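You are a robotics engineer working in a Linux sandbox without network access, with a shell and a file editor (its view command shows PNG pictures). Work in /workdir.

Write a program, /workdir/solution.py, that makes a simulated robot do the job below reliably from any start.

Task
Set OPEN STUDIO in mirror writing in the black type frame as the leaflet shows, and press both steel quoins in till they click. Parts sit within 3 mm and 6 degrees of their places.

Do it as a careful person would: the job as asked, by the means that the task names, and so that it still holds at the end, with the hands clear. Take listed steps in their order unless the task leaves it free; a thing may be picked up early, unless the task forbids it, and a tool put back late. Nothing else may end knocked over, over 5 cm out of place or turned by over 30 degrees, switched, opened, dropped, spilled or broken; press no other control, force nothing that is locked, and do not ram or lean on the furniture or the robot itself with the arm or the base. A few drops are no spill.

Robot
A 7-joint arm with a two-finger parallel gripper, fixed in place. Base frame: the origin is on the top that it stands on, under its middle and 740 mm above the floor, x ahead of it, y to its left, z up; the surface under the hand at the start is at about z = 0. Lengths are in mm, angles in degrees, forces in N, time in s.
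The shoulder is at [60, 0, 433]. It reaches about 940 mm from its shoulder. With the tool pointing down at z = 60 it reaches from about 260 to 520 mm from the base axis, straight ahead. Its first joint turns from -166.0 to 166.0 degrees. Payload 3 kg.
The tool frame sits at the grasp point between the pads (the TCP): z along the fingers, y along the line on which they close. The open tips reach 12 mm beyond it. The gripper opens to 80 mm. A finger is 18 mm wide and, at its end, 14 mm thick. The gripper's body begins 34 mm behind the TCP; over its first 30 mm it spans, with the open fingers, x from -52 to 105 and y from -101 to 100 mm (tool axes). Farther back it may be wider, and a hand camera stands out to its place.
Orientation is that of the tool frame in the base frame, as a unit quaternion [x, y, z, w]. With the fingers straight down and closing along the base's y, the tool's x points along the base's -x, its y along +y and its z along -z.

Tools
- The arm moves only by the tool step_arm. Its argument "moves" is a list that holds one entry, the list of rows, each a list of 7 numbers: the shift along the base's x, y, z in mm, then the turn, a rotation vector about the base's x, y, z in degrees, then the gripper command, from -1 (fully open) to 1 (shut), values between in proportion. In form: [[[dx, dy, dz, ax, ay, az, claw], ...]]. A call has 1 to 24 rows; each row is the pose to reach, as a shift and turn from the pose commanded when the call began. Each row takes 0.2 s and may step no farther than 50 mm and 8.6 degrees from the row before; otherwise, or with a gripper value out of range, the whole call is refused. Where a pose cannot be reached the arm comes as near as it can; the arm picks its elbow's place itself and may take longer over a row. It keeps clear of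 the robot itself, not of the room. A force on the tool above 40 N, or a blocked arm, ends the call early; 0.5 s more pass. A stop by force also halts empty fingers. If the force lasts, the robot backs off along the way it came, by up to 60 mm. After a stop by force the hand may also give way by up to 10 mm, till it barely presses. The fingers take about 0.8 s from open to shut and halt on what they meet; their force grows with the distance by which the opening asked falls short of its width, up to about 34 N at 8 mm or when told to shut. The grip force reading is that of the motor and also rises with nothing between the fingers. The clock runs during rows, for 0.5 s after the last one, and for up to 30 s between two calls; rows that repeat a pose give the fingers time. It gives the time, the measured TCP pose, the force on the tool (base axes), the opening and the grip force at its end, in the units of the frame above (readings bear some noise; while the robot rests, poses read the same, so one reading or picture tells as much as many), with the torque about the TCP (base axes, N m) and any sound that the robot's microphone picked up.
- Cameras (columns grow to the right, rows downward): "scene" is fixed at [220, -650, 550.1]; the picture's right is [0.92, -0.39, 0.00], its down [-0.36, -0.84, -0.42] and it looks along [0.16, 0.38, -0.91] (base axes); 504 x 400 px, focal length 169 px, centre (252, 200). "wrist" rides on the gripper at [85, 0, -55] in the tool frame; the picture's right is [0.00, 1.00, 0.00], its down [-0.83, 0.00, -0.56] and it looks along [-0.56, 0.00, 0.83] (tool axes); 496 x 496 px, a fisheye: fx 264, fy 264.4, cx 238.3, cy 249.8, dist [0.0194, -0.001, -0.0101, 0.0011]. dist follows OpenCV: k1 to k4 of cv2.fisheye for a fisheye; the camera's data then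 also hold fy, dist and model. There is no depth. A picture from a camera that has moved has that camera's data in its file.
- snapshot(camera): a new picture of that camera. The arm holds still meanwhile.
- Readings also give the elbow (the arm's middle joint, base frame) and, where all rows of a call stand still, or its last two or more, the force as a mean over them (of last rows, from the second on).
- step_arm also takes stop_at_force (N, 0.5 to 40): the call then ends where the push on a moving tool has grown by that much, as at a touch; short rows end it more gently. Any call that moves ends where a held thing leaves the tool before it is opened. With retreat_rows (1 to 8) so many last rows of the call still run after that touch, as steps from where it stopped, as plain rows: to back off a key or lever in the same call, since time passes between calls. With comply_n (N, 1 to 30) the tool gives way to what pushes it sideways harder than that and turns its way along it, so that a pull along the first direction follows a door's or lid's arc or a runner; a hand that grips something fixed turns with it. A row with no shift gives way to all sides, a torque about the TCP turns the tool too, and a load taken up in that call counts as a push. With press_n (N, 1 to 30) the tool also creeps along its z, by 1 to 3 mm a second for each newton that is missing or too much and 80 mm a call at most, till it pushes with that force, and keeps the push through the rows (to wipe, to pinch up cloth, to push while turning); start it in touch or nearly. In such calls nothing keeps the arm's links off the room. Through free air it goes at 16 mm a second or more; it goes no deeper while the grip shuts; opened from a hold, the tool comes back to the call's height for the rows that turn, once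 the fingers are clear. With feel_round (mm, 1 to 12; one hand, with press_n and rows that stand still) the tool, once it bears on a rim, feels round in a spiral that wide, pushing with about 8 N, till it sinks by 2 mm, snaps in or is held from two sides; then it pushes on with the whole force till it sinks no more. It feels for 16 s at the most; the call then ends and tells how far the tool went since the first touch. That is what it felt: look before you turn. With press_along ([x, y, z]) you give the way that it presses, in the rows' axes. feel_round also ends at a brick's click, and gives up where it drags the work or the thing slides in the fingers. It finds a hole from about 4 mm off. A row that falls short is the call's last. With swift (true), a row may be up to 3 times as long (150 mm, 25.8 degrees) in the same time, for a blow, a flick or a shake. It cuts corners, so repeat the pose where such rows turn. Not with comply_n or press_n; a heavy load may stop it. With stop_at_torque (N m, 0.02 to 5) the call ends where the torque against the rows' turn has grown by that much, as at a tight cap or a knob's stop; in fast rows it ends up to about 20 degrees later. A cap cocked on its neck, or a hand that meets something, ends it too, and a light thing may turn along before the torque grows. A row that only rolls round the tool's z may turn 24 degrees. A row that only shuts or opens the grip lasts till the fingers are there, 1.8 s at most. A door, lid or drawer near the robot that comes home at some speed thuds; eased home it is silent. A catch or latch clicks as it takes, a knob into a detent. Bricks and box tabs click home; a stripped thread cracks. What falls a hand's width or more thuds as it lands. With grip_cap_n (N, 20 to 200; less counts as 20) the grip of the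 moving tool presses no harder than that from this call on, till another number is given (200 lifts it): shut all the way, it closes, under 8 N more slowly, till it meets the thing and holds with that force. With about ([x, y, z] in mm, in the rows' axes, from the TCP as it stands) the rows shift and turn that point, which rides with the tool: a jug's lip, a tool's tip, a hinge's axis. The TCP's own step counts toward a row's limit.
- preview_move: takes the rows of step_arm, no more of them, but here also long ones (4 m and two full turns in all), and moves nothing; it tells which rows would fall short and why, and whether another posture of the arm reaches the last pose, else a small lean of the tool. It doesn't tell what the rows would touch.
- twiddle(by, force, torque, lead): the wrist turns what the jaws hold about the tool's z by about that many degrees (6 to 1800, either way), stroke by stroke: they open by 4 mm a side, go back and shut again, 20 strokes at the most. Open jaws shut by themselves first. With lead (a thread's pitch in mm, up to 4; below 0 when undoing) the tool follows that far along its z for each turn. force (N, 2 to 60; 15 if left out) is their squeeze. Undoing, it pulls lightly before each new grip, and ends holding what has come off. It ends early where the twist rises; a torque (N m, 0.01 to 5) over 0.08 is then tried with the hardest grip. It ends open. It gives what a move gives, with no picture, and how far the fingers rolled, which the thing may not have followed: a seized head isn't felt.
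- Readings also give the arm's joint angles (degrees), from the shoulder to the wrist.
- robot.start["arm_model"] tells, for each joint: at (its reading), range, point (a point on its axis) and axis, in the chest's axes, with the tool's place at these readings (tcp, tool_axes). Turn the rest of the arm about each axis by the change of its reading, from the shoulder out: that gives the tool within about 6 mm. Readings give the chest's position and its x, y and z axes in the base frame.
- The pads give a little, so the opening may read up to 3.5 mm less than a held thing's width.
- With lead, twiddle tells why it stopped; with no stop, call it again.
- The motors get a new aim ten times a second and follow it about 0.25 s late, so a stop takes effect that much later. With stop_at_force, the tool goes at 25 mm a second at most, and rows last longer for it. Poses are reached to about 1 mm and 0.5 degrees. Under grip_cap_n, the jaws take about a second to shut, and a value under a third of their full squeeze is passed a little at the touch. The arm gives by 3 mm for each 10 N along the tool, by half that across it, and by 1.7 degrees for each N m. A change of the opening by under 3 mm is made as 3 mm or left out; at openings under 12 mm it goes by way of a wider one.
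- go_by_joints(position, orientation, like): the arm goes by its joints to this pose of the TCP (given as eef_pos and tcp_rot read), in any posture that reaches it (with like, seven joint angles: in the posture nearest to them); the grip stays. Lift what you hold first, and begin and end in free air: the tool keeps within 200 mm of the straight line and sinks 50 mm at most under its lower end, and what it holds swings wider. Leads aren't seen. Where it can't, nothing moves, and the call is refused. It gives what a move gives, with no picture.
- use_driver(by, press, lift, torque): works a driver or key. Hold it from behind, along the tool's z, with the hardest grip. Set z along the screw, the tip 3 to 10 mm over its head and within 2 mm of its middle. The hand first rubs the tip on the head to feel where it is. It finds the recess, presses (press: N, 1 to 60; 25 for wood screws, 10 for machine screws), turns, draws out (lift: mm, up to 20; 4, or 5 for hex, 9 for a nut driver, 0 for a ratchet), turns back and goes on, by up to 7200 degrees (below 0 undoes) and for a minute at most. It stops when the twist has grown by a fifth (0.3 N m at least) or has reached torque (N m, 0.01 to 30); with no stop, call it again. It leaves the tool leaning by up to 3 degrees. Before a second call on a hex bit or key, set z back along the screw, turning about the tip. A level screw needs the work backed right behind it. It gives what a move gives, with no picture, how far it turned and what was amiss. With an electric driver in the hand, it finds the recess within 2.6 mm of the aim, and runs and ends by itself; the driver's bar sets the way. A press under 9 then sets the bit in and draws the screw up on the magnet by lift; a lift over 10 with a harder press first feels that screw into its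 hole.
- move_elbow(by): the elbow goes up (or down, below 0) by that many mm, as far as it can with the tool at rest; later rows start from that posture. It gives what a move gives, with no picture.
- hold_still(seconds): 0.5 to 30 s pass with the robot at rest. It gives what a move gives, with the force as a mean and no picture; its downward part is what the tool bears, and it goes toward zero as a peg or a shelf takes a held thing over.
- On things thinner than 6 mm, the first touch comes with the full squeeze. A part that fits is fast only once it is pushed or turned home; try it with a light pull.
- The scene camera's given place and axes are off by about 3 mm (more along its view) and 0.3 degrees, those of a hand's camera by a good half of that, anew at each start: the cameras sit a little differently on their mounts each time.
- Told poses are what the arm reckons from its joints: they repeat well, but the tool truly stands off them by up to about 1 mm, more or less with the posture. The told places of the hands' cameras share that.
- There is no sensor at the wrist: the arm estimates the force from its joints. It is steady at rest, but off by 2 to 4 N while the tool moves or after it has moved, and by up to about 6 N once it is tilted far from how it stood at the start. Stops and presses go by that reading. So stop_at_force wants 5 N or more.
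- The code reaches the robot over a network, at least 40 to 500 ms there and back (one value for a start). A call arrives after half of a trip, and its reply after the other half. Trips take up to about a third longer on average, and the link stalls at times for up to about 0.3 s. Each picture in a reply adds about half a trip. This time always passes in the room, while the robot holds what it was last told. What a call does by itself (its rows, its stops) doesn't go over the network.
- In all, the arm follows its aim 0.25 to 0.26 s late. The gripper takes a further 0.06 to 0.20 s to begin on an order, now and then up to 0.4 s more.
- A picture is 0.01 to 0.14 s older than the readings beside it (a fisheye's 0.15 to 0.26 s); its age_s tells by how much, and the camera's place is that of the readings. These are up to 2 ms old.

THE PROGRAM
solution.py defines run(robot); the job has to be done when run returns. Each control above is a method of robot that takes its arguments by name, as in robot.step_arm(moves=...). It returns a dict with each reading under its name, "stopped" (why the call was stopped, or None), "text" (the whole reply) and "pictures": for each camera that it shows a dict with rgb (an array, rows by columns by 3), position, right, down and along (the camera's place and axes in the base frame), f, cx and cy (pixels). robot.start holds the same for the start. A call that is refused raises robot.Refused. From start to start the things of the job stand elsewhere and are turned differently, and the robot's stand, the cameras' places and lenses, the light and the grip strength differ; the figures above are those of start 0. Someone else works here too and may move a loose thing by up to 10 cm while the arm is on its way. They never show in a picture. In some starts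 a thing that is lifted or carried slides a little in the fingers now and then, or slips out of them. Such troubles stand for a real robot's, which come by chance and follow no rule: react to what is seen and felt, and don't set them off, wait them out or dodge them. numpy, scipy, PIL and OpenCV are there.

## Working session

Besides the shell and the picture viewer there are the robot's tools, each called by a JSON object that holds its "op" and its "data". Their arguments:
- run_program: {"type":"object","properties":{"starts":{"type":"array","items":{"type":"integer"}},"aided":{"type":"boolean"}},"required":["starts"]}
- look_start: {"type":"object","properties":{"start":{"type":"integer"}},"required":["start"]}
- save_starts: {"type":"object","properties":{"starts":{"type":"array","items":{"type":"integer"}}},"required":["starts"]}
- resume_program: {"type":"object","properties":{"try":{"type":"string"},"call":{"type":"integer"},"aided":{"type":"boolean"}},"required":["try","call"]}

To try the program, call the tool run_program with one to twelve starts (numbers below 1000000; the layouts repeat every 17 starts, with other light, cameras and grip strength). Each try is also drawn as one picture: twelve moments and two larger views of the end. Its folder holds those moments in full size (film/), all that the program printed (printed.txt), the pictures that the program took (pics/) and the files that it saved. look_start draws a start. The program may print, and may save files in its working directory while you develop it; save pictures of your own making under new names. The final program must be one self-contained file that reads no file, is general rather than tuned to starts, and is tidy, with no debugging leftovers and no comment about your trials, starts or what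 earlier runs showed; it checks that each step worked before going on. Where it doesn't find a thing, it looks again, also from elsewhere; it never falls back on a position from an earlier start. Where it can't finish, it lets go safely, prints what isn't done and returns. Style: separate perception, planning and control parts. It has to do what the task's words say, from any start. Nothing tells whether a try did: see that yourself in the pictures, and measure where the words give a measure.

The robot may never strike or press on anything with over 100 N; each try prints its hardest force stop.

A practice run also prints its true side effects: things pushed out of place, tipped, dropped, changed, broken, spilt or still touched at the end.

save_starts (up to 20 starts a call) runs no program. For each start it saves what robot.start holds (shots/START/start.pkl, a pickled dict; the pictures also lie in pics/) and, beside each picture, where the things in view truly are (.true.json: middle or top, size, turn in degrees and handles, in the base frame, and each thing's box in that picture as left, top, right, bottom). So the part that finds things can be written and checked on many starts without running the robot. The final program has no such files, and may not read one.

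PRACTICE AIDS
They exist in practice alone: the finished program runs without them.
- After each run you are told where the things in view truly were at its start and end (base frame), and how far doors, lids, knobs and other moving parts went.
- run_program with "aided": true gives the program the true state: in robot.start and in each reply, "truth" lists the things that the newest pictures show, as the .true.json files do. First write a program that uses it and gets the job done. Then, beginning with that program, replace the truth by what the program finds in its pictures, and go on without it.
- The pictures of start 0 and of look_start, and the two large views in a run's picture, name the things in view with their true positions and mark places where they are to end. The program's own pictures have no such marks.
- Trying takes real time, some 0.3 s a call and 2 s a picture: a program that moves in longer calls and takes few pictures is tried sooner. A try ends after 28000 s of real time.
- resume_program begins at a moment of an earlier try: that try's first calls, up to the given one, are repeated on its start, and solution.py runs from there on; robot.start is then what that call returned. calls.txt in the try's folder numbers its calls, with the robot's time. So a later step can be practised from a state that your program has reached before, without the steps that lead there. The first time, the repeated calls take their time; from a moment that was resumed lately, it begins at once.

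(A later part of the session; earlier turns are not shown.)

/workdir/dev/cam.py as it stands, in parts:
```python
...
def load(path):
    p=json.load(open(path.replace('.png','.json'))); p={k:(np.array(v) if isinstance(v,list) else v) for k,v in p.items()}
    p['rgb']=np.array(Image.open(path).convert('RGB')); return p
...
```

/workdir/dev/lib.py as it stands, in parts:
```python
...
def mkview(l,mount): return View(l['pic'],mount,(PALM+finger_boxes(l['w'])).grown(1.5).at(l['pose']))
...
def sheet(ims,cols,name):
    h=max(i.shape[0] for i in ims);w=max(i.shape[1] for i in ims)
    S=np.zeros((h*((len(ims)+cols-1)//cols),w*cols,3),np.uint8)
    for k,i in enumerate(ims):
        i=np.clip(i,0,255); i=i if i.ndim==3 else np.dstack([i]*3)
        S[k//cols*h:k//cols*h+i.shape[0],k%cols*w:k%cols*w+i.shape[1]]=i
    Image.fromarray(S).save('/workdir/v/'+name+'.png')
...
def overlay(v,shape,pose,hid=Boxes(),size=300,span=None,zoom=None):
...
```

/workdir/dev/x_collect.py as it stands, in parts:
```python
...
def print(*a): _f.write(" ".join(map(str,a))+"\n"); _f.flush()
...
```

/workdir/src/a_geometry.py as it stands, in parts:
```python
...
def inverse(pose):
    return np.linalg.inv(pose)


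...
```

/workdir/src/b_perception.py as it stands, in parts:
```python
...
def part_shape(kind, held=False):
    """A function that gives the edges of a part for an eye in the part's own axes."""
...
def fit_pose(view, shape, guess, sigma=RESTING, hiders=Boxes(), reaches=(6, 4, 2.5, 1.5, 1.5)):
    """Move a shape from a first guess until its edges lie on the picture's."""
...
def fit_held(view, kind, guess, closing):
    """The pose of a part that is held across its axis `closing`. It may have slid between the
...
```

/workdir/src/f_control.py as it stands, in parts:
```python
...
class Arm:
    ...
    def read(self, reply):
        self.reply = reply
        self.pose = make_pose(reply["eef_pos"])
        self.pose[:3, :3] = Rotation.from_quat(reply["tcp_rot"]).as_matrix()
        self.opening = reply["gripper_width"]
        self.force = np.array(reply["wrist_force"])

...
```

```bash
cd /workdir && cat src/e_planning.py src/f_control.py
```

```text
# ======================================================================================
# Planning: places, grips, landings and pushes
# ======================================================================================

HOVER, CARRY = 45.0, 32.0   # heights over a place of work, with the hand empty and loaded
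RELEASE = 6.0               # how far the fingers open to let go


@dataclass(eq=False)
class Place:
    """Where a part belongs, in the frame's axes. It is let go one of `setbacks` behind that,
    where the fingers have room, and `drop` above the bed."""
    kind: str
    home: np.ndarray
    setbacks: tuple
    drop: float = 0.0
    ends_line: bool = False


def lay_out():
    """All places in the leaflet's order, each line packed to the right and to the far rail."""
    places, y = [], FRAME_INNER[1]
    for letters, spacer in LINES:
        x = FRAME_INNER[0]
        setbacks = (19, 25, 31) if spacer == NARROW else (19,)
        for number, kind in enumerate(letters, 1):
            home = make_pose((x - SIZE[kind][0] / 2, y - BLOCK_DEPTH / 2, BED))
            places.append(Place(kind, home, setbacks, ends_line=number == len(letters)))
            x -= SIZE[kind][0]
        y -= BLOCK_DEPTH + SIZE[spacer][1]
        home = make_pose((0, y + SIZE[spacer][1] / 2, BED))
        places.append(Place(spacer, home, (24,)) if spacer == NARROW else
                      Place(spacer, home, (2.5,), drop=12.8))
    middle = (y - FRAME_INNER[1]) / 2
    return places + [Place(QUOIN, make_pose((x, middle, BED)), (0.5,)) for x in (QUOIN_X, -QUOIN_X)]


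def misplacement(bench, part, place):
    """How far a part lies from a place, along the frame's axes, and by how much it is turned."""
    error = inverse(bench.frame @ place.home) @ part.pose
    return error[:3, 3], wrap(yaw_of(error), 180 if part.kind in REVERSIBLE else 360)


@dataclass
class Grip:
    """`hold` is the tool's pose in the part's axes, `closing` the axis that the fingers close
    along. Closing from `opening` draws the part by `drag` along the tool's y and turns it by
    `skew`. A leaning hand comes and goes straight from above or, if `slanting`, along its axis."""
    hold: np.ndarray
    closing: int
    width: float
    opening: float
    drag: float
    skew: float
    slanting: bool
    cost: float

    def at(self, pose):
        return pose @ make_pose(yaw=self.skew) @ self.hold @ make_pose((0, self.drag, 0))

    def above(self, pose, height):
        at = self.at(pose)
        return make_pose(height * at[:3, 2] / at[2, 2]) @ at if self.slanting else raised(at, height)


def fingertip_pose(point, heading, lean):
    """The tool's pose with the fingertips over a point and their lowest edge at its height."""
    tilt = np.radians(abs(lean))
    pose = tool_pose(point, heading, lean)
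    pose[:3, 3] += (*(-6 * pose[:2, 2]), FINGER_TIP * np.cos(tilt) + FINGER_HALF * np.sin(tilt))
    return pose


@cache
def grips(kind, for_setting):
    """Ways to take a part, the plainest first. For setting it, the hand is upright and the
    fingers close where the frame has room for them."""
    size = SIZE[kind]
    heights = {3.5: 0, 8: 80, 12: 400} if kind in TYPE else {3.5: 0, 8: 80}
    if for_setting:
        axes, leans, skews = [0 if kind == QUOIN else 1], [0], [0]
        heights = {WIDE: {11: 0}, QUOIN: {8: 0}}.get(kind, heights)
        shifts = (-3.5, 3.5) if kind == "I" else (0,)
    else:
        axes = [axis for axis in (0, 1) if size[axis] < 60]
        leans, skews = (0, -15, 15, -30, -38, -44, -49), (0, -18, 18, -32, 32, -42, 42)
        shifts = (0, -30, 30) if kind in (NARROW, WIDE) else (0,)
    found = []
    for axis, side, lean, height, shift, skew, drag, play in product(
            axes, (0, 180), leans, heights, shifts, skews, (0, -6, 6, -12, 12), (7, 3)):
        slant = np.radians(abs(skew))
        span = size[axis] / np.cos(slant) + 2 * FINGER_HALF * np.tan(slant)
        on_faces = span * np.sin(slant) + 2 * FINGER_HALF * np.cos(slant) < size[1 - axis]
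        opening = span + 2 * (abs(drag) + play)
        if opening <= FULL_OPENING and (not skew or on_faces and not drag):
            hold = fingertip_pose((shift, 0, height), side + 90 * (1 - axis), lean)
            cost = (8 * abs(lean) + heights[height] + 5 * abs(shift) + 25 * abs(drag)
                    + 25 * abs(skew) - 50 * play)
            found += [Grip(hold, axis, size[axis], opening, drag, skew, slanting, cost + slanting)
                      for slanting in {False, lean != 0}]
    return sorted(found, key=lambda grip: grip.cost)


def column(pose, height):
    """Poses on the way straight up from a pose."""
    return np.array([raised(pose, z) for z in np.linspace(0, height, 4)])


def load_boxes(kind, hold):
    """A held part in the tool's axes, just clear of the surface that it stands on."""
    return solid(kind).at(inverse(hold) @ make_pose((0, 0, 0.8)))


def can_take(kind, pose, grip, obstacles):
    way = np.array([grip.above(pose, height) for height in np.linspace(0, HOVER, 7)])
    return (clear(way, hand_boxes(grip.opening, 3, 1), obstacles)
            and clear(way, hand_boxes(grip.width, 3, 0.5) + load_boxes(kind, grip.hold), obstacles))


def find_landing(bench, place, hold, obstacles):
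    """The least setback at which the hand has room to set a part that it holds so, or None."""
    opening = SIZE[place.kind][0 if place.kind == QUOIN else 1] + RELEASE
    for setback in place.setbacks:
        at = bench.frame @ place.home @ make_pose((-1, -setback, place.drop)) @ hold
        if clear(column(at, CARRY), hand_boxes(opening, 2.5, 0.3), obstacles):
            return setback
    return None


def holds_at_place(kind, hold):
    """The same hold with the part's axes either way round, where that makes no difference."""
    return [make_pose(yaw=yaw) @ hold for yaw in ((0, 180) if kind in REVERSIBLE else (0,))]


def setting_grips(bench, part, pose, place, current):
    """Grips that take a part at `pose` and can set it at its place, the best first."""
    obstacles, options, landings = bench.obstacles(without=part), [], {}
    for grip in grips(part.kind, for_setting=True):
        key = grip.hold.tobytes()
        if key not in landings:
            landings[key] = [bench.frame @ place.home @ hold
                             for hold in holds_at_place(part.kind, grip.hold)
                             if find_landing(bench, place, hold, obstacles) is not None]
        if landings[key]:
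            at = grip.at(pose)
            onward = min(effort(at, landing) for landing in landings[key])
            options.append((grip.cost + effort(current, at) / 3 + onward, grip))
    for _, grip in sorted(options, key=lambda option: option[0]):
        if can_take(part.kind, pose, grip, obstacles):
            yield grip


def fetching_grips(bench, part):
    """Any grips that take a part, the plainest first."""
    obstacles = bench.obstacles(without=part)
    ranked = sorted(grips(part.kind, for_setting=False),
                    key=lambda grip: grip.cost + strain(grip.at(part.pose)))
    return (grip for grip in ranked if can_take(part.kind, part.pose, grip, obstacles))


def resting_poses(bench, part, hold, width, place, current):
    """Free poses on the trays to put a held part down at, from which it can then be set."""
    obstacles = bench.obstacles(without=part)
    spots = range(-90, 91, 30)
    poses = [tray @ make_pose((x, y, TRAY_FLOOR), yaw)
             for tray, x, y, yaw in product(bench.trays, spots, spots, range(0, 360, 30))]
    room = Boxes(solid(part.kind).centre + (0, 0, 1), np.eye(3), solid(part.kind).half + (10, 10, 0))
    for pose in sorted(poses, key=lambda pose: effort(current, pose @ hold)):
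        if (not room.at(pose).overlaps(obstacles).any()
                and clear(column(pose @ hold, CARRY), hand_boxes(width + RELEASE, 3, 1), obstacles)):
            grip = next(setting_grips(bench, part, pose, place, current), None)
            if grip and not grip.drag:
                yield pose


def pushes(bench, part, place, current):
    """Tool poses at which the shut fingers begin and end a push of a part to its place."""
    shift, _ = misplacement(bench, part, place)
    obstacles, options = bench.obstacles(without=part), []
    tips = RAIL_TOP + 1.3 if part.kind in TYPE else BED + 3
    for heading, lean in product(range(0, 360, 90), (0, -15, 15)):
        if lean and heading % 180:
            continue
        behind = SIZE[part.kind][1] / 2 + (FINGER_HALF if heading % 180 else FINGER_THICKNESS)
        start, end = (bench.frame @ place.home
                      @ fingertip_pose((shift[0], y - behind, tips - BED), heading, lean)
                      for y in (shift[1] - 2, 0.5))
        if (clear(column(start, CARRY), hand_boxes(0, 2.5, 0.4), obstacles)
                and clear(end, hand_boxes(0, 2.5, -1.5), obstacles)):
            options.append((effort(current, start) + 15 * abs(lean), start, end))
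    return [option[1:] for option in sorted(options, key=lambda option: option[0])]


# ======================================================================================
# Control: the arm
# ======================================================================================

class Trouble(Exception):
    """A step did not work."""


class Arm:
    """Moves the tool along poses and keeps the latest readings."""
    ROWS = 20

    def __init__(self, robot):
        self.robot = robot
        self.mount = np.zeros(6)
        self.read(robot.start)
        self.claw = -1.0

    def read(self, reply):
        self.reply = reply
        self.pose = make_pose(reply["eef_pos"])
        self.pose[:3, :3] = Rotation.from_quat(reply["tcp_rot"]).as_matrix()
        self.opening = reply["gripper_width"]
        self.force = np.array(reply["wrist_force"])

    def rows(self, poses):
        poses = np.reshape(poses, (-1, 4, 4))
        turns = rotvec_of(poses[:, :3, :3] @ self.pose[:3, :3].T)
        claws = np.full((len(poses), 1), self.claw)
        return [np.hstack([poses[:, :3, 3] - self.pose[:3, 3], turns, claws]).tolist()]

    def follow(self, poses, **guard):
        """Go through poses that lie a row apart. Gives whether the arm came through."""
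        for first in range(0, len(poses), self.ROWS):
            chunk = poses[first:first + self.ROWS]
            self.read(self.robot.step_arm(moves=self.rows(chunk), **guard))
            if self.reply["stopped"] or not self.is_at(chunk[-1], 5, 1):
                return False
        return True

    def is_at(self, pose, shift, turn):
        error = inverse(self.pose) @ pose
        return np.linalg.norm(error[:3, 3]) < shift and np.linalg.norm(rotvec_of(error)) < turn

    def path(self, corners, step):
        """The poses along straight ways between corners, with a short rest at each."""
        legs = [glide(a, b, step) for a, b in zip([self.pose, *corners], corners)]
        return np.concatenate([poses for leg in legs for poses in (leg, leg[-1:])])

    def move(self, *corners, step=40, **guard):
        return self.follow(self.path(corners, step), **guard)

    def settle(self, pose):
        """Take out what is left of the error after a move in free air."""
        for _ in range(3):
            if not self.is_at(pose, 0.25, 0.2):
                self.move(pose, step=10)

    def raise_elbow(self):
        """Turning the tool swings the elbow aside; bring it back over the line of the arm."""
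        bearing = make_pose(SHOULDER, bearing_of(self.pose))
        if abs(apply(inverse(bearing), self.reply["elbow"])[1]) > 25:
            self.read(self.robot.move_elbow(by=300))

    def can_follow(self, corners):
        legs = [glide(a, b, 400, 100) for a, b in zip([self.pose, *corners], corners)]
        reply = self.robot.preview_move(moves=self.rows(np.concatenate(legs)))
        return not reply.get("would fall short")

    def set_opening(self, opening):
        self.claw = float(np.clip(1 - 2 * opening / FULL_OPENING, -1, 1))
        self.follow([self.pose] * 3)

    def look(self):
        """A picture from the hand camera, once the arm has come to rest."""
        picture = self.robot.snapshot(camera="wrist")["pictures"]["wrist"]
        hand = (PALM + finger_boxes(self.opening)).grown(1.5).at(self.pose)
        return View(picture, self.mount, hand)
```

```bash
cd /workdir && cat src/g_job.py dev/hooks.py dev/x1.py dev/lib.py dev/build.py
```

```text
# ======================================================================================
# Control: the job
# ======================================================================================

GUARD = 8.0          # a push that ends a careful move
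SEARCH_HEIGHT = 160.0


class Job:
    def __init__(self, robot):
        self.robot, self.arm = robot, Arm(robot)
        self.places = lay_out()
        self.bench = None
        self.held = self.hold = self.grip = None   # the part in the hand, and how it is held

    # ---- getting about ----

    def travel(self, goal, obstacles=None):
        """Go to a pose by a free route. Gives False, without moving, if there is none."""
        arm = self.arm
        obstacles = obstacles or self.bench.obstacles(without=self.held)
        load = load_boxes(self.held.kind, self.hold) if self.held else Boxes()
        for route in routes(arm.pose, goal, arm.opening, load, obstacles):
            if arm.can_follow(route):
                arrived = arm.move(*route, step=25 if self.held else 40)
                self.check_hold()
                if not arrived:
                    raise Trouble(f"the arm did not get through ({arm.reply['stopped']})")
                arm.raise_elbow()
                return True
        return False

    def visit(self, goals, obstacles=None):
        """Go to the first of some poses that can be reached and take a picture there."""
        known = obstacles or self.bench.obstacles()
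        free = (goal for goal in goals if clear(goal, hand_boxes(self.arm.opening, 8), known))
        if any(self.travel(goal, known) for goal in islice(free, 6)):
            return self.arm.look()
        return None

    def rise(self, height):
        self.arm.move(raised(self.arm.pose, height), step=15)

    # ---- looking ----

    def survey(self):
        """Find the trays, the leaflet and the frame, calibrate the hand camera, find the parts."""
        arm = self.arm
        trays = find_trays(View(self.robot.start["pictures"]["scene"]))
        middle = between(trays)
        self.rise(max(0.0, 340 - arm.pose[2, 3]))
        rough = STAND.grown(4) + TABLE + BACKGROUND.at(middle @ make_pose((0, 125, 0)))
        view = self.visit([tool_pose(apply(middle, (0, y, 340)), yaw_of(middle) + 90 + turn)
                           for turn, y in product((0, 30, -30, 60, -60), (0, 40))], rough)
        trays = [fit_pose(view, tray_shape, tray, ON_TABLE, reaches=(10, 6, 4, 2.5, 1.5)).pose
                 for tray in trays]
        leaflet, frame = find_leaflet(view, trays), find_frame(view, middle[:3, 3])
        self.bench = Bench(trays, leaflet.pose, frame.pose)
        self.calibrate()
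        for tray in trays:
            self.search_at(apply(tray, (0, 40, 0)), STOCK)
            self.search_at(apply(tray, (0, -110, 0)), STOCK)

    def calibrate(self):
        views, centre, twist = [], self.bench.frame[:2, 3], twist_of(self.arm.pose)
        bearing = bearing_of(tool_pose((*centre, 0)))
        twists = sorted((-135, -45, 45, 135), key=lambda t: (abs(t - twist) > 45, t * np.sign(twist)))
        for twist in twists:
            views.append(self.visit([tool_pose((*centre, z), bearing - TWIST_MIDDLE - twist)
                                     for z in (90, 120, 160)]))
        views = [view for view in views if view]
        self.arm.mount, self.bench.frame, support = calibrate_mount(views, self.bench.frame)

    def search_at(self, point, kinds):
        view = self.visit(viewpoints(point, SEARCH_HEIGHT, self.arm.pose))
        if view:
            self.bench.discover(view, kinds)

    def find(self, kind):
        """Look for a missing part where it was last seen, then around there, then everywhere."""
        bench = self.bench
        middle = between(bench.trays)
        points = [apply(middle, (x, y, 0)) for y in (20, -110, -230) for x in range(-400, 401, 133)]
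        last = bench.last_seen.get(kind, self.arm.pose)[:3, 3]
        points.sort(key=lambda point: np.hypot(*(point - last)[:2]))
        for point in [last] + points:
            self.search_at(point, bench.missing())
            if kind not in bench.missing():
                return
        raise Trouble(f"a {kind} part was not found")

    def inspect_frame(self):
        """Refit the frame and what lies in it from where the hand is."""
        view = self.arm.look()
        if not self.bench.track_frame(view):
            raise Trouble("the frame is not where it was")
        return view

    # ---- handling parts ----

    def check_hold(self):
        if self.held and ("left" in (self.arm.reply["stopped"] or "")
                          or self.arm.opening < self.grip.width - 5):
            part, self.held = self.held, None
            part.pose = self.arm.pose @ inverse(self.hold)
            self.bench.forget(part)
            raise Trouble(f"the {part.kind} part slipped out")

    def take(self, part, options):
        """Pick a part up by the first grip that `options` gives for it and the arm can reach.
        Gives False if there is none."""
        arm, bench = self.arm, self.bench
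        for _ in range(4):
            for grip in islice(options(), 8):
                arm.set_opening(grip.opening)
                if self.travel(grip.above(part.pose, HOVER)):
                    break
            else:
                return False
            before = part.pose
            if part not in bench.review(arm.look()):
                raise Trouble(f"the {part.kind} part is not where it was")
            if distance(before, part.pose) < 6 and can_take(part.kind, part.pose, grip,
                                                            bench.obstacles(without=part)):
                break
        else:
            raise Trouble(f"the {part.kind} part could not be approached")
        arm.move(grip.above(part.pose, 30), step=10)
        if not arm.move(grip.at(part.pose), step=4, stop_at_force=GUARD):
            arm.move(grip.above(part.pose, HOVER), step=10)
            raise Trouble(f"the fingers met something beside the {part.kind} part")
        arm.settle(grip.at(part.pose))
        arm.set_opening(0)
        if not -4 < arm.opening - grip.width < (grip.opening - grip.width - 4 if grip.skew else 1.5):
            arm.set_opening(grip.opening)
            arm.move(grip.above(part.pose, HOVER), step=10)
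            raise Trouble(f"the grip on the {part.kind} part failed")
        self.held, self.grip = part, grip
        self.hold = inverse(grip.at(part.pose) @ inverse(grip.hold)) @ arm.pose
        arm.move(grip.above(part.pose, 1), grip.above(part.pose, CARRY), step=8)
        self.check_hold()
        return True

    def let_go(self):
        arm, part = self.arm, self.held
        pose = arm.pose @ inverse(self.hold)
        part.pose = make_pose((*pose[:2, 3], self.bench.floor(pose[:3, 3])), yaw_of(pose))
        self.held = None
        arm.set_opening(self.grip.width + RELEASE)

    def put_aside(self, place):
        """Put the held part down on a tray, so that it can be taken afresh."""
        arm = self.arm
        poses = resting_poses(self.bench, self.held, self.hold, self.grip.width, place, arm.pose)
        for pose in islice(poses, 6):
            if self.travel(raised(pose @ self.hold, CARRY)):
                arm.move(raised(pose @ self.hold, -0.3), step=3, stop_at_force=GUARD)
                self.check_hold()
                self.let_go()
                self.rise(HOVER)
                return
        raise Trouble(f"there is no room to put the {self.held.kind} part down")

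    def land(self, place):
        """Set the held part down in the frame. Gives False if the hand has no room for that."""
        arm, bench, part = self.arm, self.bench, self.held
        obstacles = bench.obstacles(without=part)
        for hold in sorted(holds_at_place(part.kind, self.hold),
                           key=lambda hold: effort(arm.pose, bench.frame @ place.home @ hold)):
            setback = find_landing(bench, place, hold, obstacles)
            if setback is not None and self.travel(
                    bench.frame @ place.home @ make_pose((0, -setback, CARRY)) @ hold):
                break
        else:
            return False
        self.hold = hold
        part.pose = arm.pose @ inverse(hold)
        view = self.inspect_frame()
        fit = fit_held(view, part.kind, part.pose, self.grip.closing)
        self.hold = inverse(fit.pose) @ arm.pose
        setback = find_landing(bench, place, self.hold, bench.obstacles(without=part))
        if setback is None:
            return False

        def at(x, z):
            return bench.frame @ place.home @ make_pose((x, -setback, z)) @ self.hold

        aside = -2.5 if part.kind in TYPE else 0
        arm.move(at(aside, CARRY - 4), step=10)
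        arm.settle(at(aside, CARRY - 4))
        if part.kind in TYPE:
            height = 16 if place.ends_line else 1
            self.lower(at(aside, height))
            arm.move(at(0.3, height), step=0.7, stop_at_force=6)
            aside = (place.home[0, 3] - SIZE[part.kind][0] / 2 + FRAME_INNER[0]) / -2 * place.ends_line
            if place.ends_line:
                arm.move(at(aside, height), step=1)
                self.lower(at(aside, 1))
        self.lower(at(aside, place.drop), must=False)
        self.let_go()
        self.rise(CARRY)
        return True

    def lower(self, pose, must=True):
        came = self.arm.move(pose, step=3, stop_at_force=GUARD)
        self.check_hold()
        if must and not came:
            self.rise(CARRY)
            raise Trouble(f"the {self.held.kind} part met something in the frame")

    def push_home(self, part, place):
        arm = self.arm
        arm.set_opening(0)
        for start, end in pushes(self.bench, part, place, arm.pose):
            if self.travel(raised(start, CARRY)):
                break
        else:
            raise Trouble(f"there is no room to push the {part.kind} part")
        arm.settle(raised(start, CARRY))
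        if arm.move(start, step=4, stop_at_force=GUARD):
            arm.settle(start)
            near = end @ make_pose(inverse(end)[:3, :3] @ unit((start - end)[:3, 3]) * 3)
            if arm.move(near, step=3, stop_at_force=GUARD):
                arm.move(end, step=0.7, stop_at_force=6)
            arm.move(make_pose(2 * unit((start - end)[:3, 3])) @ arm.pose)
            part.pose = self.bench.frame @ place.home
        self.rise(HOVER)
        self.bench.review(self.inspect_frame())

    # ---- the sequence ----

    def bring(self, place, done):
        bench = self.bench
        loose = [part for part in bench.parts if part.kind == place.kind and part not in done]
        if not loose:
            self.find(place.kind)
            return
        part = min(loose, key=lambda part: (not bench.in_frame(part.pose[:3, 3]),
                                            distance(part.pose, bench.trays[0])))
        if self.take(part, lambda: setting_grips(bench, part, part.pose, place, self.arm.pose)):
            if self.land(place):
                return part
        elif not self.take(part, lambda: fetching_grips(bench, part)):
            raise Trouble(f"the {part.kind} part cannot be reached")
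        self.put_aside(place)
import pickle,time,traceback,sys
np.set_printoptions(suppress=True,linewidth=250,precision=2)
_f=open("dev.txt","w"); LOG=[]; JOB=[None]; _print=print; NCALL=[0]; TRUTH={}
def note(*a): _f.write(" ".join(map(str,a))+"\n"); _f.flush()
f3=lambda M:'(%.1f,%.1f,%.1f|%.1f)'%(*M[:3,3],yaw_of(M))
f6=lambda M:'(%.2f,%.2f,%.2f|%.1f,%.1f,%.1f)'%(*M[:3,3],*rotvec_of(M))
class Spy:
    def __init__(s,r): s._r=r; s.start=r.start; s.Refused=r.Refused
    def __getattr__(s,n):
        def call(**k):
            r=getattr(s._r,n)(**k); NCALL[0]+=1; j=JOB[0]
            if n=='snapshot':
                b=j.bench
                LOG.append(dict(n=NCALL[0],tag=sys._getframe(2).f_code.co_name+'/'+sys._getframe(3).f_code.co_name,pic=r['pictures'][k['camera']],pose=j.arm.pose,w=j.arm.opening,truth=r.get('truth'),mount=j.arm.mount,
                    held=j.held and (j.held.kind,j.hold,j.grip.closing),bench=b and dict(trays=b.trays,leaflet=b.leaflet,frame=b.frame,parts=[(p.kind,p.pose,p.quality) for p in b.parts])))
                note(NCALL[0],'  snap',len(LOG)-1,LOG[-1]['tag'])
            elif n=='preview_move':
                if r.get('would fall short'): note(NCALL[0],'  preview:',r['text'][:160].replace('\n',' '))
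            else:
                p=np.array(r['eef_pos']); F=np.array(r['wrist_force']); w=''
                if j.bench is not None:
                    q=apply(inverse(j.bench.frame),p)
                    if np.hypot(*q[:2])<130: p=q; F=j.bench.frame[:3,:3].T@F; w='F'
                fr=sys._getframe(1)
                while not isinstance(fr.f_locals.get('self'),Job) and fr.f_back: fr=fr.f_back
                extra={a:b for a,b in r.items() if a not in('stopped','text','clock','eef_pos','tcp_rot','wrist_force','wrist_torque','gripper_width','grasp_force','joint angles','elbow','truth','pictures','chest position','chest axes',"joints allow a turn about the tool's z of")}
                note(NCALL[0],'  %.0fs'%r['clock'],fr.f_code.co_name,n if n!='step_arm' else len(k['moves'][0]),w+str(p),'f',F.round(1),'w',r['gripper_width'],r['grasp_force'],r['stopped'] or '',extra or '',np.round(r['joint angles']).astype(int) if fr.f_code.co_name=='travel' else '')
            return r
        return call
def _wrap(obj,name,show):
    old=obj[name] if isinstance(obj,dict) else getattr(obj,name)
    def new(*a,**k):
        r=old(*a,**k); show(r,*a,**k); return r
    obj.__setitem__(name,new) if isinstance(obj,dict) else setattr(obj,name,new)
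_wrap(globals(),'fit_held',lambda r,v,kind,g,c:note('   held',kind,f6(inverse(g)@r.pose),'sup %.2f seen %.2f'%(r.support,r.seen)))
_wrap(globals(),'calibrate_mount',lambda r,v,f:note('   mount',r[0],f3(r[1]),'%.2f'%r[2],len(v)))
_wrap(Bench,'discover',lambda r,b,v,k:note('   discover missing',b.missing(),' '.join('%s%.2f'%(p.kind[:2],p.quality) for p in b.parts)))
_mf=Bench.move_frame
def _move_frame(b,pose): note('   frame moved',f3(inverse(b.frame)@pose)); _mf(b,pose)
Bench.move_frame=_move_frame
_rv=Bench.review
def _review(b,v):
    old={p:p.pose for p in b.parts}; r=_rv(b,v)
    note('   review',' '.join(p.kind[:2]+('F'+f3(inverse(b.frame)@p.pose) if b.in_frame(p.pose[:3,3]) else f3(inverse(old[p])@p.pose)) for p in r)); return r
Bench.review=_review
_init=Job.__init__
def _jinit(j,robot): JOB[0]=j; _init(j,Spy(robot))
Job.__init__=_jinit
def finish(): pickle.dump(LOG,open('log.pkl','wb'))
def run(robot):
    job=Job(robot); done=[]
    try:
        job.survey()
        for place in job.places[:14]:
            note('== place',place.kind,f3(place.home))
            for _ in range(6):
                try:
                    part=job.bring(place,done)
                    if part:
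                        job.push_home(part,place); done.append(part); break
                except Trouble as t:
                    note('TROUBLE',t)
                    if job.held: raise
            else: break
    except Exception: note(traceback.format_exc())
    finally: finish()
import glob,pickle,time,sys,json
exec(''.join(open(f).read() for f in sorted(glob.glob('/workdir/src/*.py'))))
np.set_printoptions(suppress=True,linewidth=200,precision=2)
from PIL import Image
def KIND(n):
    return {'leaf block':'leaf','narrow spacer bar':NARROW,'wide spacer bar':WIDE,'spring quoin':QUOIN}.get(n) or (n[7].upper() if n.endswith(' block') else None)
def mkview(l,mount): return View(l['pic'],mount,(PALM+finger_boxes(l['w'])).grown(1.5).at(l['pose']))
def tparts(truth): return [Part(KIND(t['name']),make_pose((*t['centre'][:2],{0:0,5:5.3,3:3}.get(int(t['foot_top_z'][0]),t['foot_top_z'][0])),t['yaw'])) for t in truth if KIND(t['name'])]
def sheet(ims,cols,name):
    h=max(i.shape[0] for i in ims);w=max(i.shape[1] for i in ims)
    S=np.zeros((h*((len(ims)+cols-1)//cols),w*cols,3),np.uint8)
    for k,i in enumerate(ims):
        i=np.clip(i,0,255); i=i if i.ndim==3 else np.dstack([i]*3)
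        S[k//cols*h:k//cols*h+i.shape[0],k%cols*w:k%cols*w+i.shape[1]]=i
    Image.fromarray(S).save('/workdir/v/'+name+'.png')
f3=lambda M:'(%.1f,%.1f,%.1f|%.1f)'%(*M[:3,3],yaw_of(M))
def overlay(v,shape,pose,hid=Boxes(),size=300,span=None,zoom=None):
    e=shape(apply(inverse(pose),v.eye)).at(pose); e=e.where(v.shows(e.points,hid)); px=v.project(e.points)
    n,off,c=find_edges(v,e,1.5)
    mid=(px.min(0)+px.max(0))/2; z=zoom or size/(np.ptp(px,axis=0).max()+30)
    M=np.array([[z,0,size/2-mid[0]*z],[0,z,size/2-mid[1]*z]])
    im=cv2.warpAffine(v.picture['rgb'],M,(size,size),flags=cv2.INTER_CUBIC).astype(float)
    im=np.clip(im*230/np.percentile(im,99),0,255).astype(np.uint8).copy()
    for p,o,k in zip(px,off,c):
        cv2.circle(im,tuple(np.round((M@[*p,1])*8).astype(int)),8,(0,255,0) if abs(o)<.8 and k>10 else (255,0,0),-1,cv2.LINE_AA,3)
    return im
import sys,glob
src=''.join(open(f).read() for f in sorted(glob.glob('/workdir/src/*.py')))
for t in sys.argv[1:]: src+='\n\n'+open(t).read()
open('/workdir/solution.py','w').write(src)
compile(src,'solution.py','exec'); print(len(src.splitlines()),'lines')
```

```bash
cd /workdir && ls runs/009_start0 runs/009_start0/film | head -40; tail -70 runs/009_start0/dev.txt | cut -c1-220
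```

```text
runs/009_start0:
calls.txt
dev.txt
film
film.png
log.pkl
pics
printed.txt
solution.py

runs/009_start0/film:
00_0s.png
01_37s.png
02_59s.png
03_98s.png
04_124s.png
05_175s.png
06_221s.png
07_305s.png
08_377s.png
09_517s.png
10_604s.png
11_704s.png
447   623s let_go 3 F[-14.4  -26.3   23.52] f [-1.   0.3  0.8] w 48.3 0.0  {'mean force': [0.09, 1.67, 0.77]} 
448   624s rise 4 F[-15.29 -25.99  55.12] f [ 0.3 -0.  -0.5] w 48.3 0.1   
449   626s push_home 3 F[-15.1  -26.4   55.12] f [-0.6 -0.3  1.4] w 0.0 22.9  {'mean force': [-0.04, 0.41, 1.12]} 
451   628s travel 2 F[-15.84 -61.39  62.71] f [0.8 0.3 1. ] w 0.0 23.7   [ -77   37    6  134  -23   10 -140]
452   629s travel move_elbow F[-16.03 -61.19  62.51] f [0.8 0.5 1. ] w 0.0 23.3  {'out of reach, approached as far as the arm can': 'row 1'} [ -77   37    6  134  -23   10 -140]
453   630s push_home 2 F[-15.93 -61.19  62.61] f [1.1 0.6 1. ] w 0.0 23.8   
454   631s push_home 2 F[-15.36 -62.6   62.71] f [-0.7  0.5  0.4] w 0.0 23.7   
455   632s push_home 2 F[-15.84 -61.49  61.81] f [-0.3  0.4  0.5] w 0.0 23.7   
456   634s push_home 9 F[-16.25 -61.98  30.61] f [-0.3  0.4  1.5] w 0.0 23.1   
457   635s push_home 2 F[-16.25 -62.08  30.51] f [-0.3  0.4  1.4] w 0.0 22.8   
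458   636s push_home 2 F[-15.64 -61.19  29.71] f [-0.8  0.5  0.6] w 0.0 23.0   
459   638s push_home 2 F[-15.85 -62.08  29.91] f [0.1 0.7 0.9] w 0.0 23.0   
460   640s push_home 8 F[-15.77 -43.98  30.62] f [ 0.4 -0.3  0.7] w 0.0 23.3   
461   642s push_home 7 F[-16.22 -40.38  30.52] f [-0.9 -3.3  2.1] w 0.0 23.1   
462   643s push_home 2 F[-16.53 -41.37  30.22] f [ 0.7 -0.5  0.9] w 0.0 23.3   
463   645s rise 5 F[-16.03 -41.69  75.62] f [ 0.1 -0.5  1.7] w 0.0 23.4   
464   snap 42 inspect_frame/push_home
   frame moved (0.3,-0.1,-0.1|-0.1)
   review naF(0.0,21.9,3.2|0.6) leF(68.8,48.1,3.1|0.0) NF(-38.3,48.3,3.2|-0.3) TF(40.5,-6.2,2.6|-0.1) PF(12.3,48.7,2.6|-0.0) EF(-11.2,48.6,2.7|-0.1) OF(41.7,48.1,3.2|0.1) UF(14.0,-6.7,3.0|0.1) DF(-16.6,-5.8,2.9|-0.5) SF(
== place I (-38.0,-5.9,3.0|0.0)
465   647s take 3 F[-16.34 -41.71  75.47] f [ 0.1 -0.6  1.5] w 55.5 0.1  {'mean force': [-0.5, -0.22, 1.58]} 
467   651s travel 17 [ 162.8 -208.4   60.6] f [ 0.7 -0.5  1.3] w 55.5 0.0   [-78  36  18 172  23 -28 -61]
468   653s travel move_elbow [ 163.1 -208.6   60.8] f [0.8 0.  1.2] w 55.5 0.1  {'out of reach, approached as far as the arm can': 'row 1'} [-65  34   2 173   2 -27 -43]
469   snap 43 take/bring
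   discover missing [] wi1.00 na0.98 le0.95 P0.93 O0.92 le0.91 T0.91 N0.91 O0.91 U0.91 S0.90 I0.89 E0.89 qu0.87 qu0.85 D0.79
   review 
TROUBLE the I part is not where it was
470   655s take 3 [ 163.  -208.6   60.7] f [ 0.5 -0.2  1.3] w 31.5 0.0  {'mean force': [0.71, 0.0, 1.34]} 
472   660s travel 19 [ 114.8 -205.1   68. ] f [2.8 0.  2.4] w 31.5 0.0   [-67  33 -14 150  36  51 -10]
473   661s travel move_elbow [ 114.9 -205.    67.9] f [2.8 0.  2.4] w 31.5 0.1  {'out of reach, approached as far as the arm can': 'row 1'} [-67  33 -14 150  36  51 -10]
474   snap 44 take/bring
   review I(0.4,-0.2,-0.0|-0.2)
475   663s take 4 [ 119.6 -187.2   52.8] f [0.3 1.9 1.8] w 31.5 0.1   
476   666s take 13 [ 129.6 -154.9   22.5] f [1.3 0.3 2.4] w 31.5 0.0   
477   667s take 2 [ 129.5 -154.9   22.5] f [2.9 0.6 3.7] w 31.5 0.1   
478   668s take 2 [ 130.  -154.9   23. ] f [3.  1.1 2.6] w 31.5 0.1   
479   670s take 3 [ 130. -155.   23.] f [3.1 1.  2.7] w 14.1 34.2  {'mean force': [3.09, 1.08, 2.79]} 
480   672s take 9 [ 118.9 -189.7   55.6] f [2.8 0.7 1.9] w 14.1 33.8   
482   674s travel 6 [ 227.5 -202.1   59.6] f [2.4 1.7 2.1] w 14.1 33.6   [-56  35  -4 143  32  52  -1]
483   675s travel move_elbow [ 227.5 -202.1   59.5] f [2.2 2.1 2. ] w 14.1 34.1  {'out of reach, approached as far as the arm can': 'row 1'} [-56  35  -4 143  32  52  -1]
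484   678s put_aside 12 [ 227.  -202.8   28.2] f [3.5 0.4 5.1] w 14.1 34.2   
485   680s let_go 3 [ 227.  -202.8   28.1] f [3.9 1.1 2.8] w 20.1 0.0  {'mean force': [3.77, 0.96, 3.08]} 
486   681s rise 4 [ 226.3 -203.2   73.1] f [3.5 1.1 2.6] w 20.1 0.0   
487   683s take 3 [ 226.3 -203.2   73. ] f [3.5 1.  2.6] w 55.9 0.1  {'mean force': [3.46, 1.05, 2.7]} 
489   688s travel 20 [ 223.6 -197.6   66.1] f [ 0.9 -0.8  0.5] w 55.9 0.0   [-42  32 -11 170 -15 -22 -37]
490   snap 45 take/bring
   review I(-0.5,0.7,0.0|0.3)
491   689s take 3 [ 224.4 -199.2   50. ] f [0.6 0.  1.6] w 55.9 0.1   
492   692s take 9 [ 224.  -198.7   21.2] f [-0.2 -0.3  1.7] w 55.9 0.1   
493   693s take 2 [ 223.6 -198.4   20.9] f [0.2 0.4 1.7] w 55.9 0.0   
494   694s take 2 [ 223.5 -199.    20.9] f [ 0.2 -0.8  0.9] w 55.9 0.1   
495   695s take 2 [ 224.5 -199.7   21.1] f [-0.6  0.8  1. ] w 55.9 0.0   
496   697s take 3 [ 224.5 -199.7   21.1] f [-0.2  0.7  1.8] w 42.2 34.1  {'mean force': [-0.38, 0.77, 1.67]} 
497   699s take 7 [ 223.9 -198.1   51.8] f [0.9 0.  0.6] w 42.2 33.7   
499   702s travel 13 F[-40.83 -25.57  51.08] f [-0.3 -0.1  0.8] w 42.2 33.9   [-55  38  -4 135  15   8  16]
500   703s travel move_elbow F[-40.73 -25.67  51.18] f [-0.4  0.   0.9] w 42.2 33.7  {'out of reach, approached as far as the arm can': 'row 1'} [-55  38  -4 135  15   8  16]
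501   snap 46 inspect_frame/land
   frame moved (0.1,-0.0,0.0|0.0)
   held I (-2.29,-0.57,3.90|-0.0,-5.5,0.1) sup 0.64 seen 0.75
TROUBLE there is no room to put the I part down
Traceback (most recent call last):
  File "solution.py", line 1553, in run
    part=job.bring(place,done)
  File "solution.py", line 1491, in bring
    self.put_aside(place)
    ~~~~~~~~~~~~~~^^^^^^^
  File "solution.py", line 1408, in put_aside
    raise Trouble(f"there is no room to put the {self.held.kind} part down")
<run_path>.Trouble: there is no room to put the I part down
```

View /workdir/start0/pics/000_wrist.png

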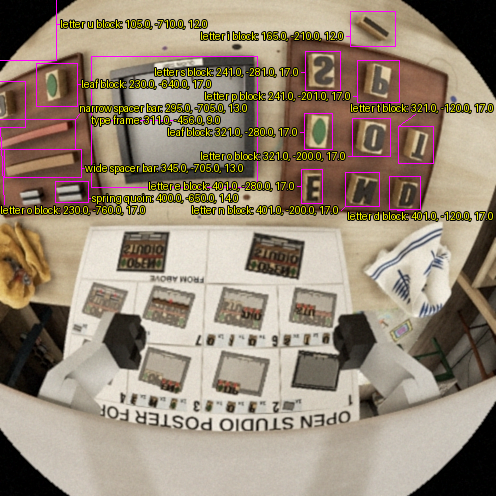

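```bash
cd /workdir && cat > dev/h1.py <<'EOF'
exec(open('/workdir/dev/lib.py').read())
L=pickle.load(open(sys.argv[1]+'/log.pkl','rb'))
ims=[]
for l in L:
    if l['held'] and 'land' in l['tag']:
        kind,hold,closing=l['held']; v=mkview(l,l['mount']); g=l['pose']@inverse(hold)
        shape=part_shape(kind,held=True)
        firm=fit_pose(v,shape,g,np.r_[0.4,0.4,0.2,0.2,0.2,0.2],reaches=(3,2,1.5))
        f=fit_held(v,kind,g,closing)
        e=inverse(g)@firm.pose
        print(l['n'],kind,'firm %.2f'%firm.support,e[:3,3],'best %.2f'%f.support)
        ims.append(overlay(v,shape,g,size=330,zoom=2.4))
sheet(ims,4,'held')
EOF
OMP_NUM_THREADS=1 python3 dev/h1.py runs/009_start0
```

```text
49 leaf firm 0.95 [-0.27  1.03  0.15] best 0.95
84 O firm 0.79 [0.04 0.65 0.1 ] best 0.79
122 P firm 0.81 [-0.17  0.58  0.  ] best 0.81
160 E firm 0.77 [-0.09  0.34  0.14] best 0.77
197 N firm 0.96 [-0.67  0.16  0.4 ] best 0.96
236 leaf firm 0.99 [0.18 0.5  0.23] best 0.99
274 narrow spacer firm 0.72 [0.25 0.39 0.09] best 0.72
316 S firm 0.95 [-0.35  0.43  0.09] best 0.95
356 T firm 0.95 [-0.07 -0.15  0.08] best 0.95
399 U firm 0.75 [0.95 0.14 0.24] best 0.96
439 D firm 0.82 [-0.37  0.36  0.17] best 0.82
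501 I firm 0.40 [ 0.92 -0.13  0.33] best 0.68
```

View /workdir/v/held.png

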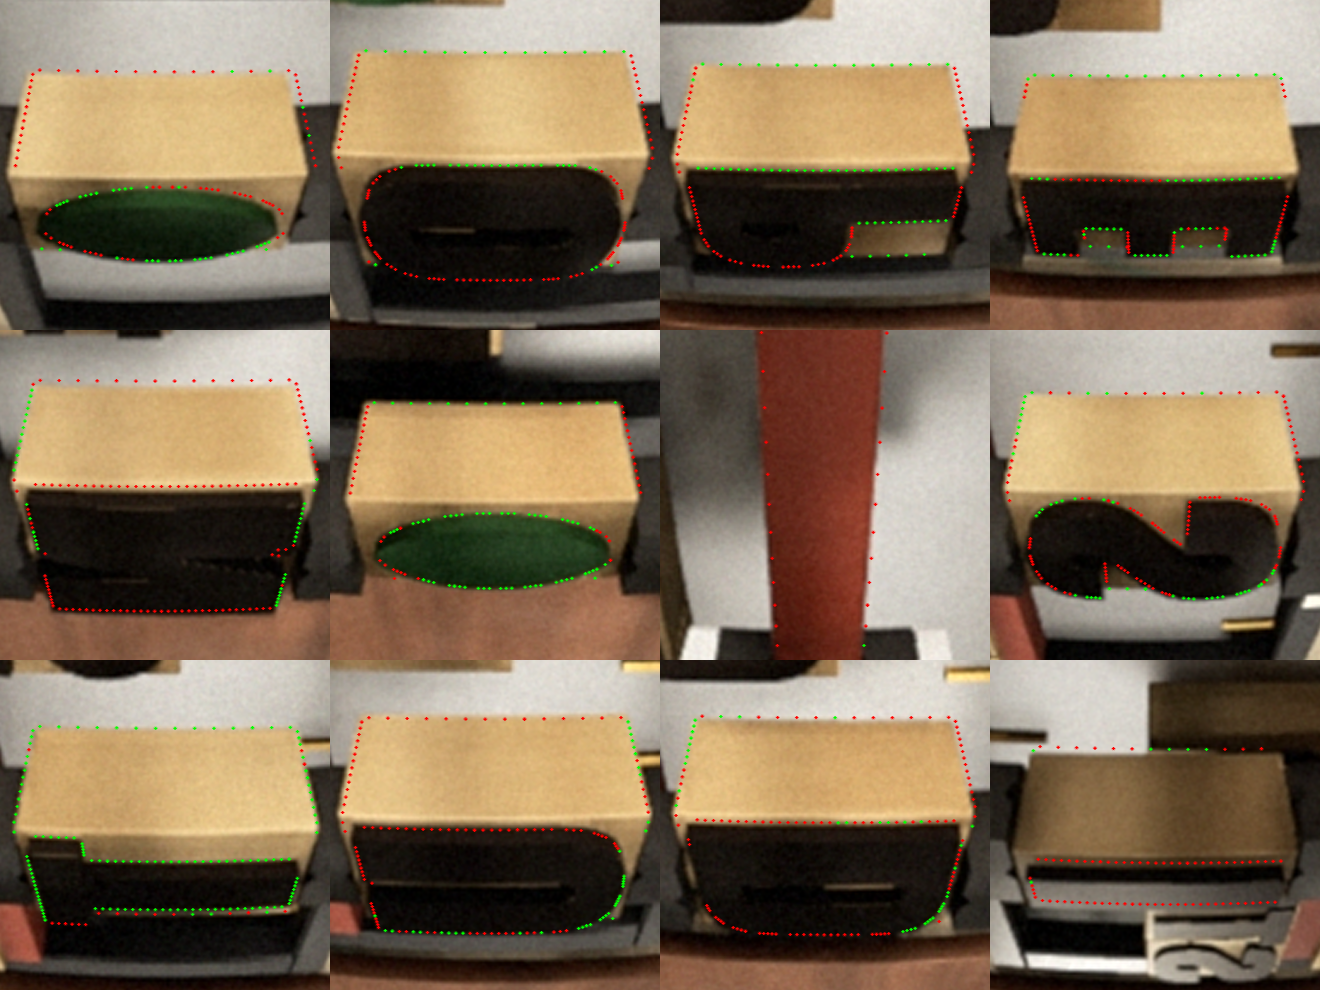

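```bash
cd /workdir && head -c 1500 runs/009_start0/calls.txt; echo; sed -n 445,465p runs/009_start0/calls.txt | cut -c1-300
```

```text
1 1.6 s step_arm
2 1.7 s preview_move
3 3.2 s step_arm
4 3.4 s snapshot
5 4.5 s preview_move
6 6.8 s step_arm
7 6.9 s snapshot
8 7.1 s preview_move
9 11.8 s step_arm
10 13.7 s step_arm
11 14.9 s move_elbow
12 15.1 s snapshot
13 15.3 s preview_move
14 18.8 s step_arm
15 18.9 s snapshot
16 19.2 s preview_move
17 23.8 s step_arm
18 25.5 s step_arm
19 26.8 s move_elbow
20 27.0 s snapshot
21 27.3 s preview_move
22 29.6 s step_arm
23 30.6 s move_elbow
24 30.8 s snapshot
25 36.7 s preview_move
26 41.5 s step_arm
27 42.6 s step_arm
28 42.8 s snapshot
29 48.4 s preview_move
30 51.8 s step_arm
31 53.4 s move_elbow
32 53.5 s snapshot
33 59.0 s preview_move
34 60.6 s step_arm
35 60.8 s snapshot
36 67.9 s step_arm
37 68.0 s preview_move
38 71.1 s step_arm
39 71.3 s snapshot
40 72.7 s step_arm
41 75.2 s step_arm
42 76.3 s step_arm
43 77.3 s step_arm
44 78.4 s step_arm
45 80.6 s step_arm
46 82.6 s step_arm
47 82.8 s preview_move
48 85.9 s step_arm
49 86.1 s snapshot
50 87.3 s step_arm
51 89.9 s step_arm
52 92.0 s step_arm
53 93.1 s step_arm
54 94.5 s step_arm
55 96.0 s step_arm
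56 97.7 s step_arm
57 97.8 s preview_move
58 99.0 s step_arm
59 100.0 s step_arm
60 101.1 s step_arm
61 102.1 s step_arm
62 104.8 s step_arm
63 105.9 s step_arm
64 107.0 s step_arm
65 108.0 s step_arm
66 110.4 s step_arm
67 112.3 s step_arm
68 113.4 s step_arm
69 114.9 s step_arm
70 115.0 s snapshot
71 117.1 s step_arm
72 117.2 s preview_move
73 119.9 s step_arm
74 120.0 s snapshot
75 121.5 s step_arm
76 124.1 s step
445 620.5 s step_arm
446 621.6 s step_arm
447 623.0 s step_arm
448 624.5 s step_arm
449 626.4 s step_arm
450 626.5 s preview_move
451 627.6 s step_arm
452 628.6 s move_elbow
453 629.7 s step_arm
454 630.8 s step_arm
455 631.8 s step_arm
456 634.3 s step_arm
457 635.4 s step_arm
458 636.4 s step_arm
459 637.5 s step_arm
460 639.8 s step_arm
461 641.9 s step_arm
462 643.0 s step_arm
463 644.6 s step_arm
464 644.8 s snapshot
465 647.0 s step_arm
```

```bash
cd /workdir && cat > solution.py <<'EOF'
import numpy as np
def run(robot):
    f=open('dev.txt','w')
    p=np.array(robot.start['eef_pos'])
    def go(d,n=2,tag='',**k):
        nonlocal p
        r=robot.step_arm(moves=[[[*d,0,0,0,-1]]*n],**k)
        q=np.array(r['eef_pos']); f.write('%s %s n%d moved %s\n'%(tag,d,n,np.round(q-p,2))); p=q
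    r=robot.step_arm(moves=[[[0,0,-40*i,0,0,0,-1] for i in range(1,6)]]); p=np.array(r['eef_pos'])
    for i in range(3): go((0,0,0))
    for i in range(10): go((0.3,0,0))
    for i in range(3): go((0,0,0))
    for i in range(10): go((0,0.3,0))
    for i in range(10): go((0,0,0.3))
    for i in range(6): go((0,(-1)**i*1.0,0))
    for i in range(6): go((0,(-1)**i*1.0,0),6)
    for i in range(6): go(((-1)**i*10.0,0,0),2)
    for i in range(6): go(((-1)**i*10.0,0,0),6)
    for i in range(6): go((0,0,(-1)**i*10.0),3)
    for i in range(6): go((0,0,(-1)**i*10.0),3,'guard',stop_at_force=8)
    f.close()
EOF
```

```text
(no output)
```

{"op": "run_program", "data": {"starts": [0], "aided": true}}

```text
start 0: the program ran to its end; ended at 92 s after 73 calls; force stops 0; side effects: none; picture: runs/010_start0/film.png
truly, at the start (base frame, mm): type frame middle [311.0, -456.0, 9.0], turned -89.0 degrees; leaf block middle [321.0, -280.0, 17.0], turned -90.0 degrees; letter o block middle [321.0, -200.0, 17.0], turned -91.0 degrees; letter p block middle [241.0, -201.0, 17.0], turned -94.0 degrees; letter e block middle [401.0, -280.0, 17.0], turned -86.0 degrees; letter n block middle [401.0, -200.0, 17.0], turned -95.0 degrees; leaf block middle [230.0, -640.0, 17.0], turned -90.0 degrees; letter s block middle [241.0, -281.0, 17.0], turned -86.0 degrees; letter t block middle [321.0, -120.0, 17.0], turned -94.0 degrees; letter u block middle [105.0, -710.0, 12.0], turned 114.0 degrees; letter d block middle [401.0, -120.0, 17.0], turned -89.0 degrees; letter i block middle [165.0, -210.0, 12.0], turned 157.0 degrees; letter o block middle [230.0, -760.0, 17.0], turned -91.0 degrees; narrow spacer bar middle [295.0, -705.0, 13.0], turned -90.0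 degrees; wide spacer bar middle [345.0, -705.0, 13.0], turned -90.0 degrees; spring quoin middle [400.0, -650.0, 14.0], turned -90.0 degrees
truly, at the end (base frame, mm): type frame middle [311.0, -456.0, 9.0], turned -89.0 degrees; leaf block middle [321.0, -280.0, 17.0], turned -90.0 degrees; letter o block middle [321.0, -200.0, 17.0], turned -91.0 degrees; letter p block middle [241.0, -201.0, 17.0], turned -94.0 degrees; letter e block middle [401.0, -280.0, 17.0], turned -86.0 degrees; letter n block middle [401.0, -200.0, 17.0], turned -95.0 degrees; leaf block middle [230.0, -640.0, 17.0], turned -90.0 degrees; letter s block middle [241.0, -281.0, 17.0], turned -86.0 degrees; letter t block middle [321.0, -120.0, 17.0], turned -94.0 degrees; letter u block middle [105.0, -710.0, 12.0], turned 114.0 degrees; letter d block middle [401.0, -120.0, 17.0], turned -89.0 degrees; letter i block middle [165.0, -210.0, 12.0], turned 157.0 degrees; letter o block middle [230.0, -760.0, 17.0], turned -91.0 degrees; narrow spacer bar middle [295.0, -705.0, 13.0], turned -90.0 degrees; wide spacer bar middle [345.0, -705.0, 13.0], turned -90.0 degrees; spring quoin middle [400.0, -650.0, 14.0], turned -90.0 degrees
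```

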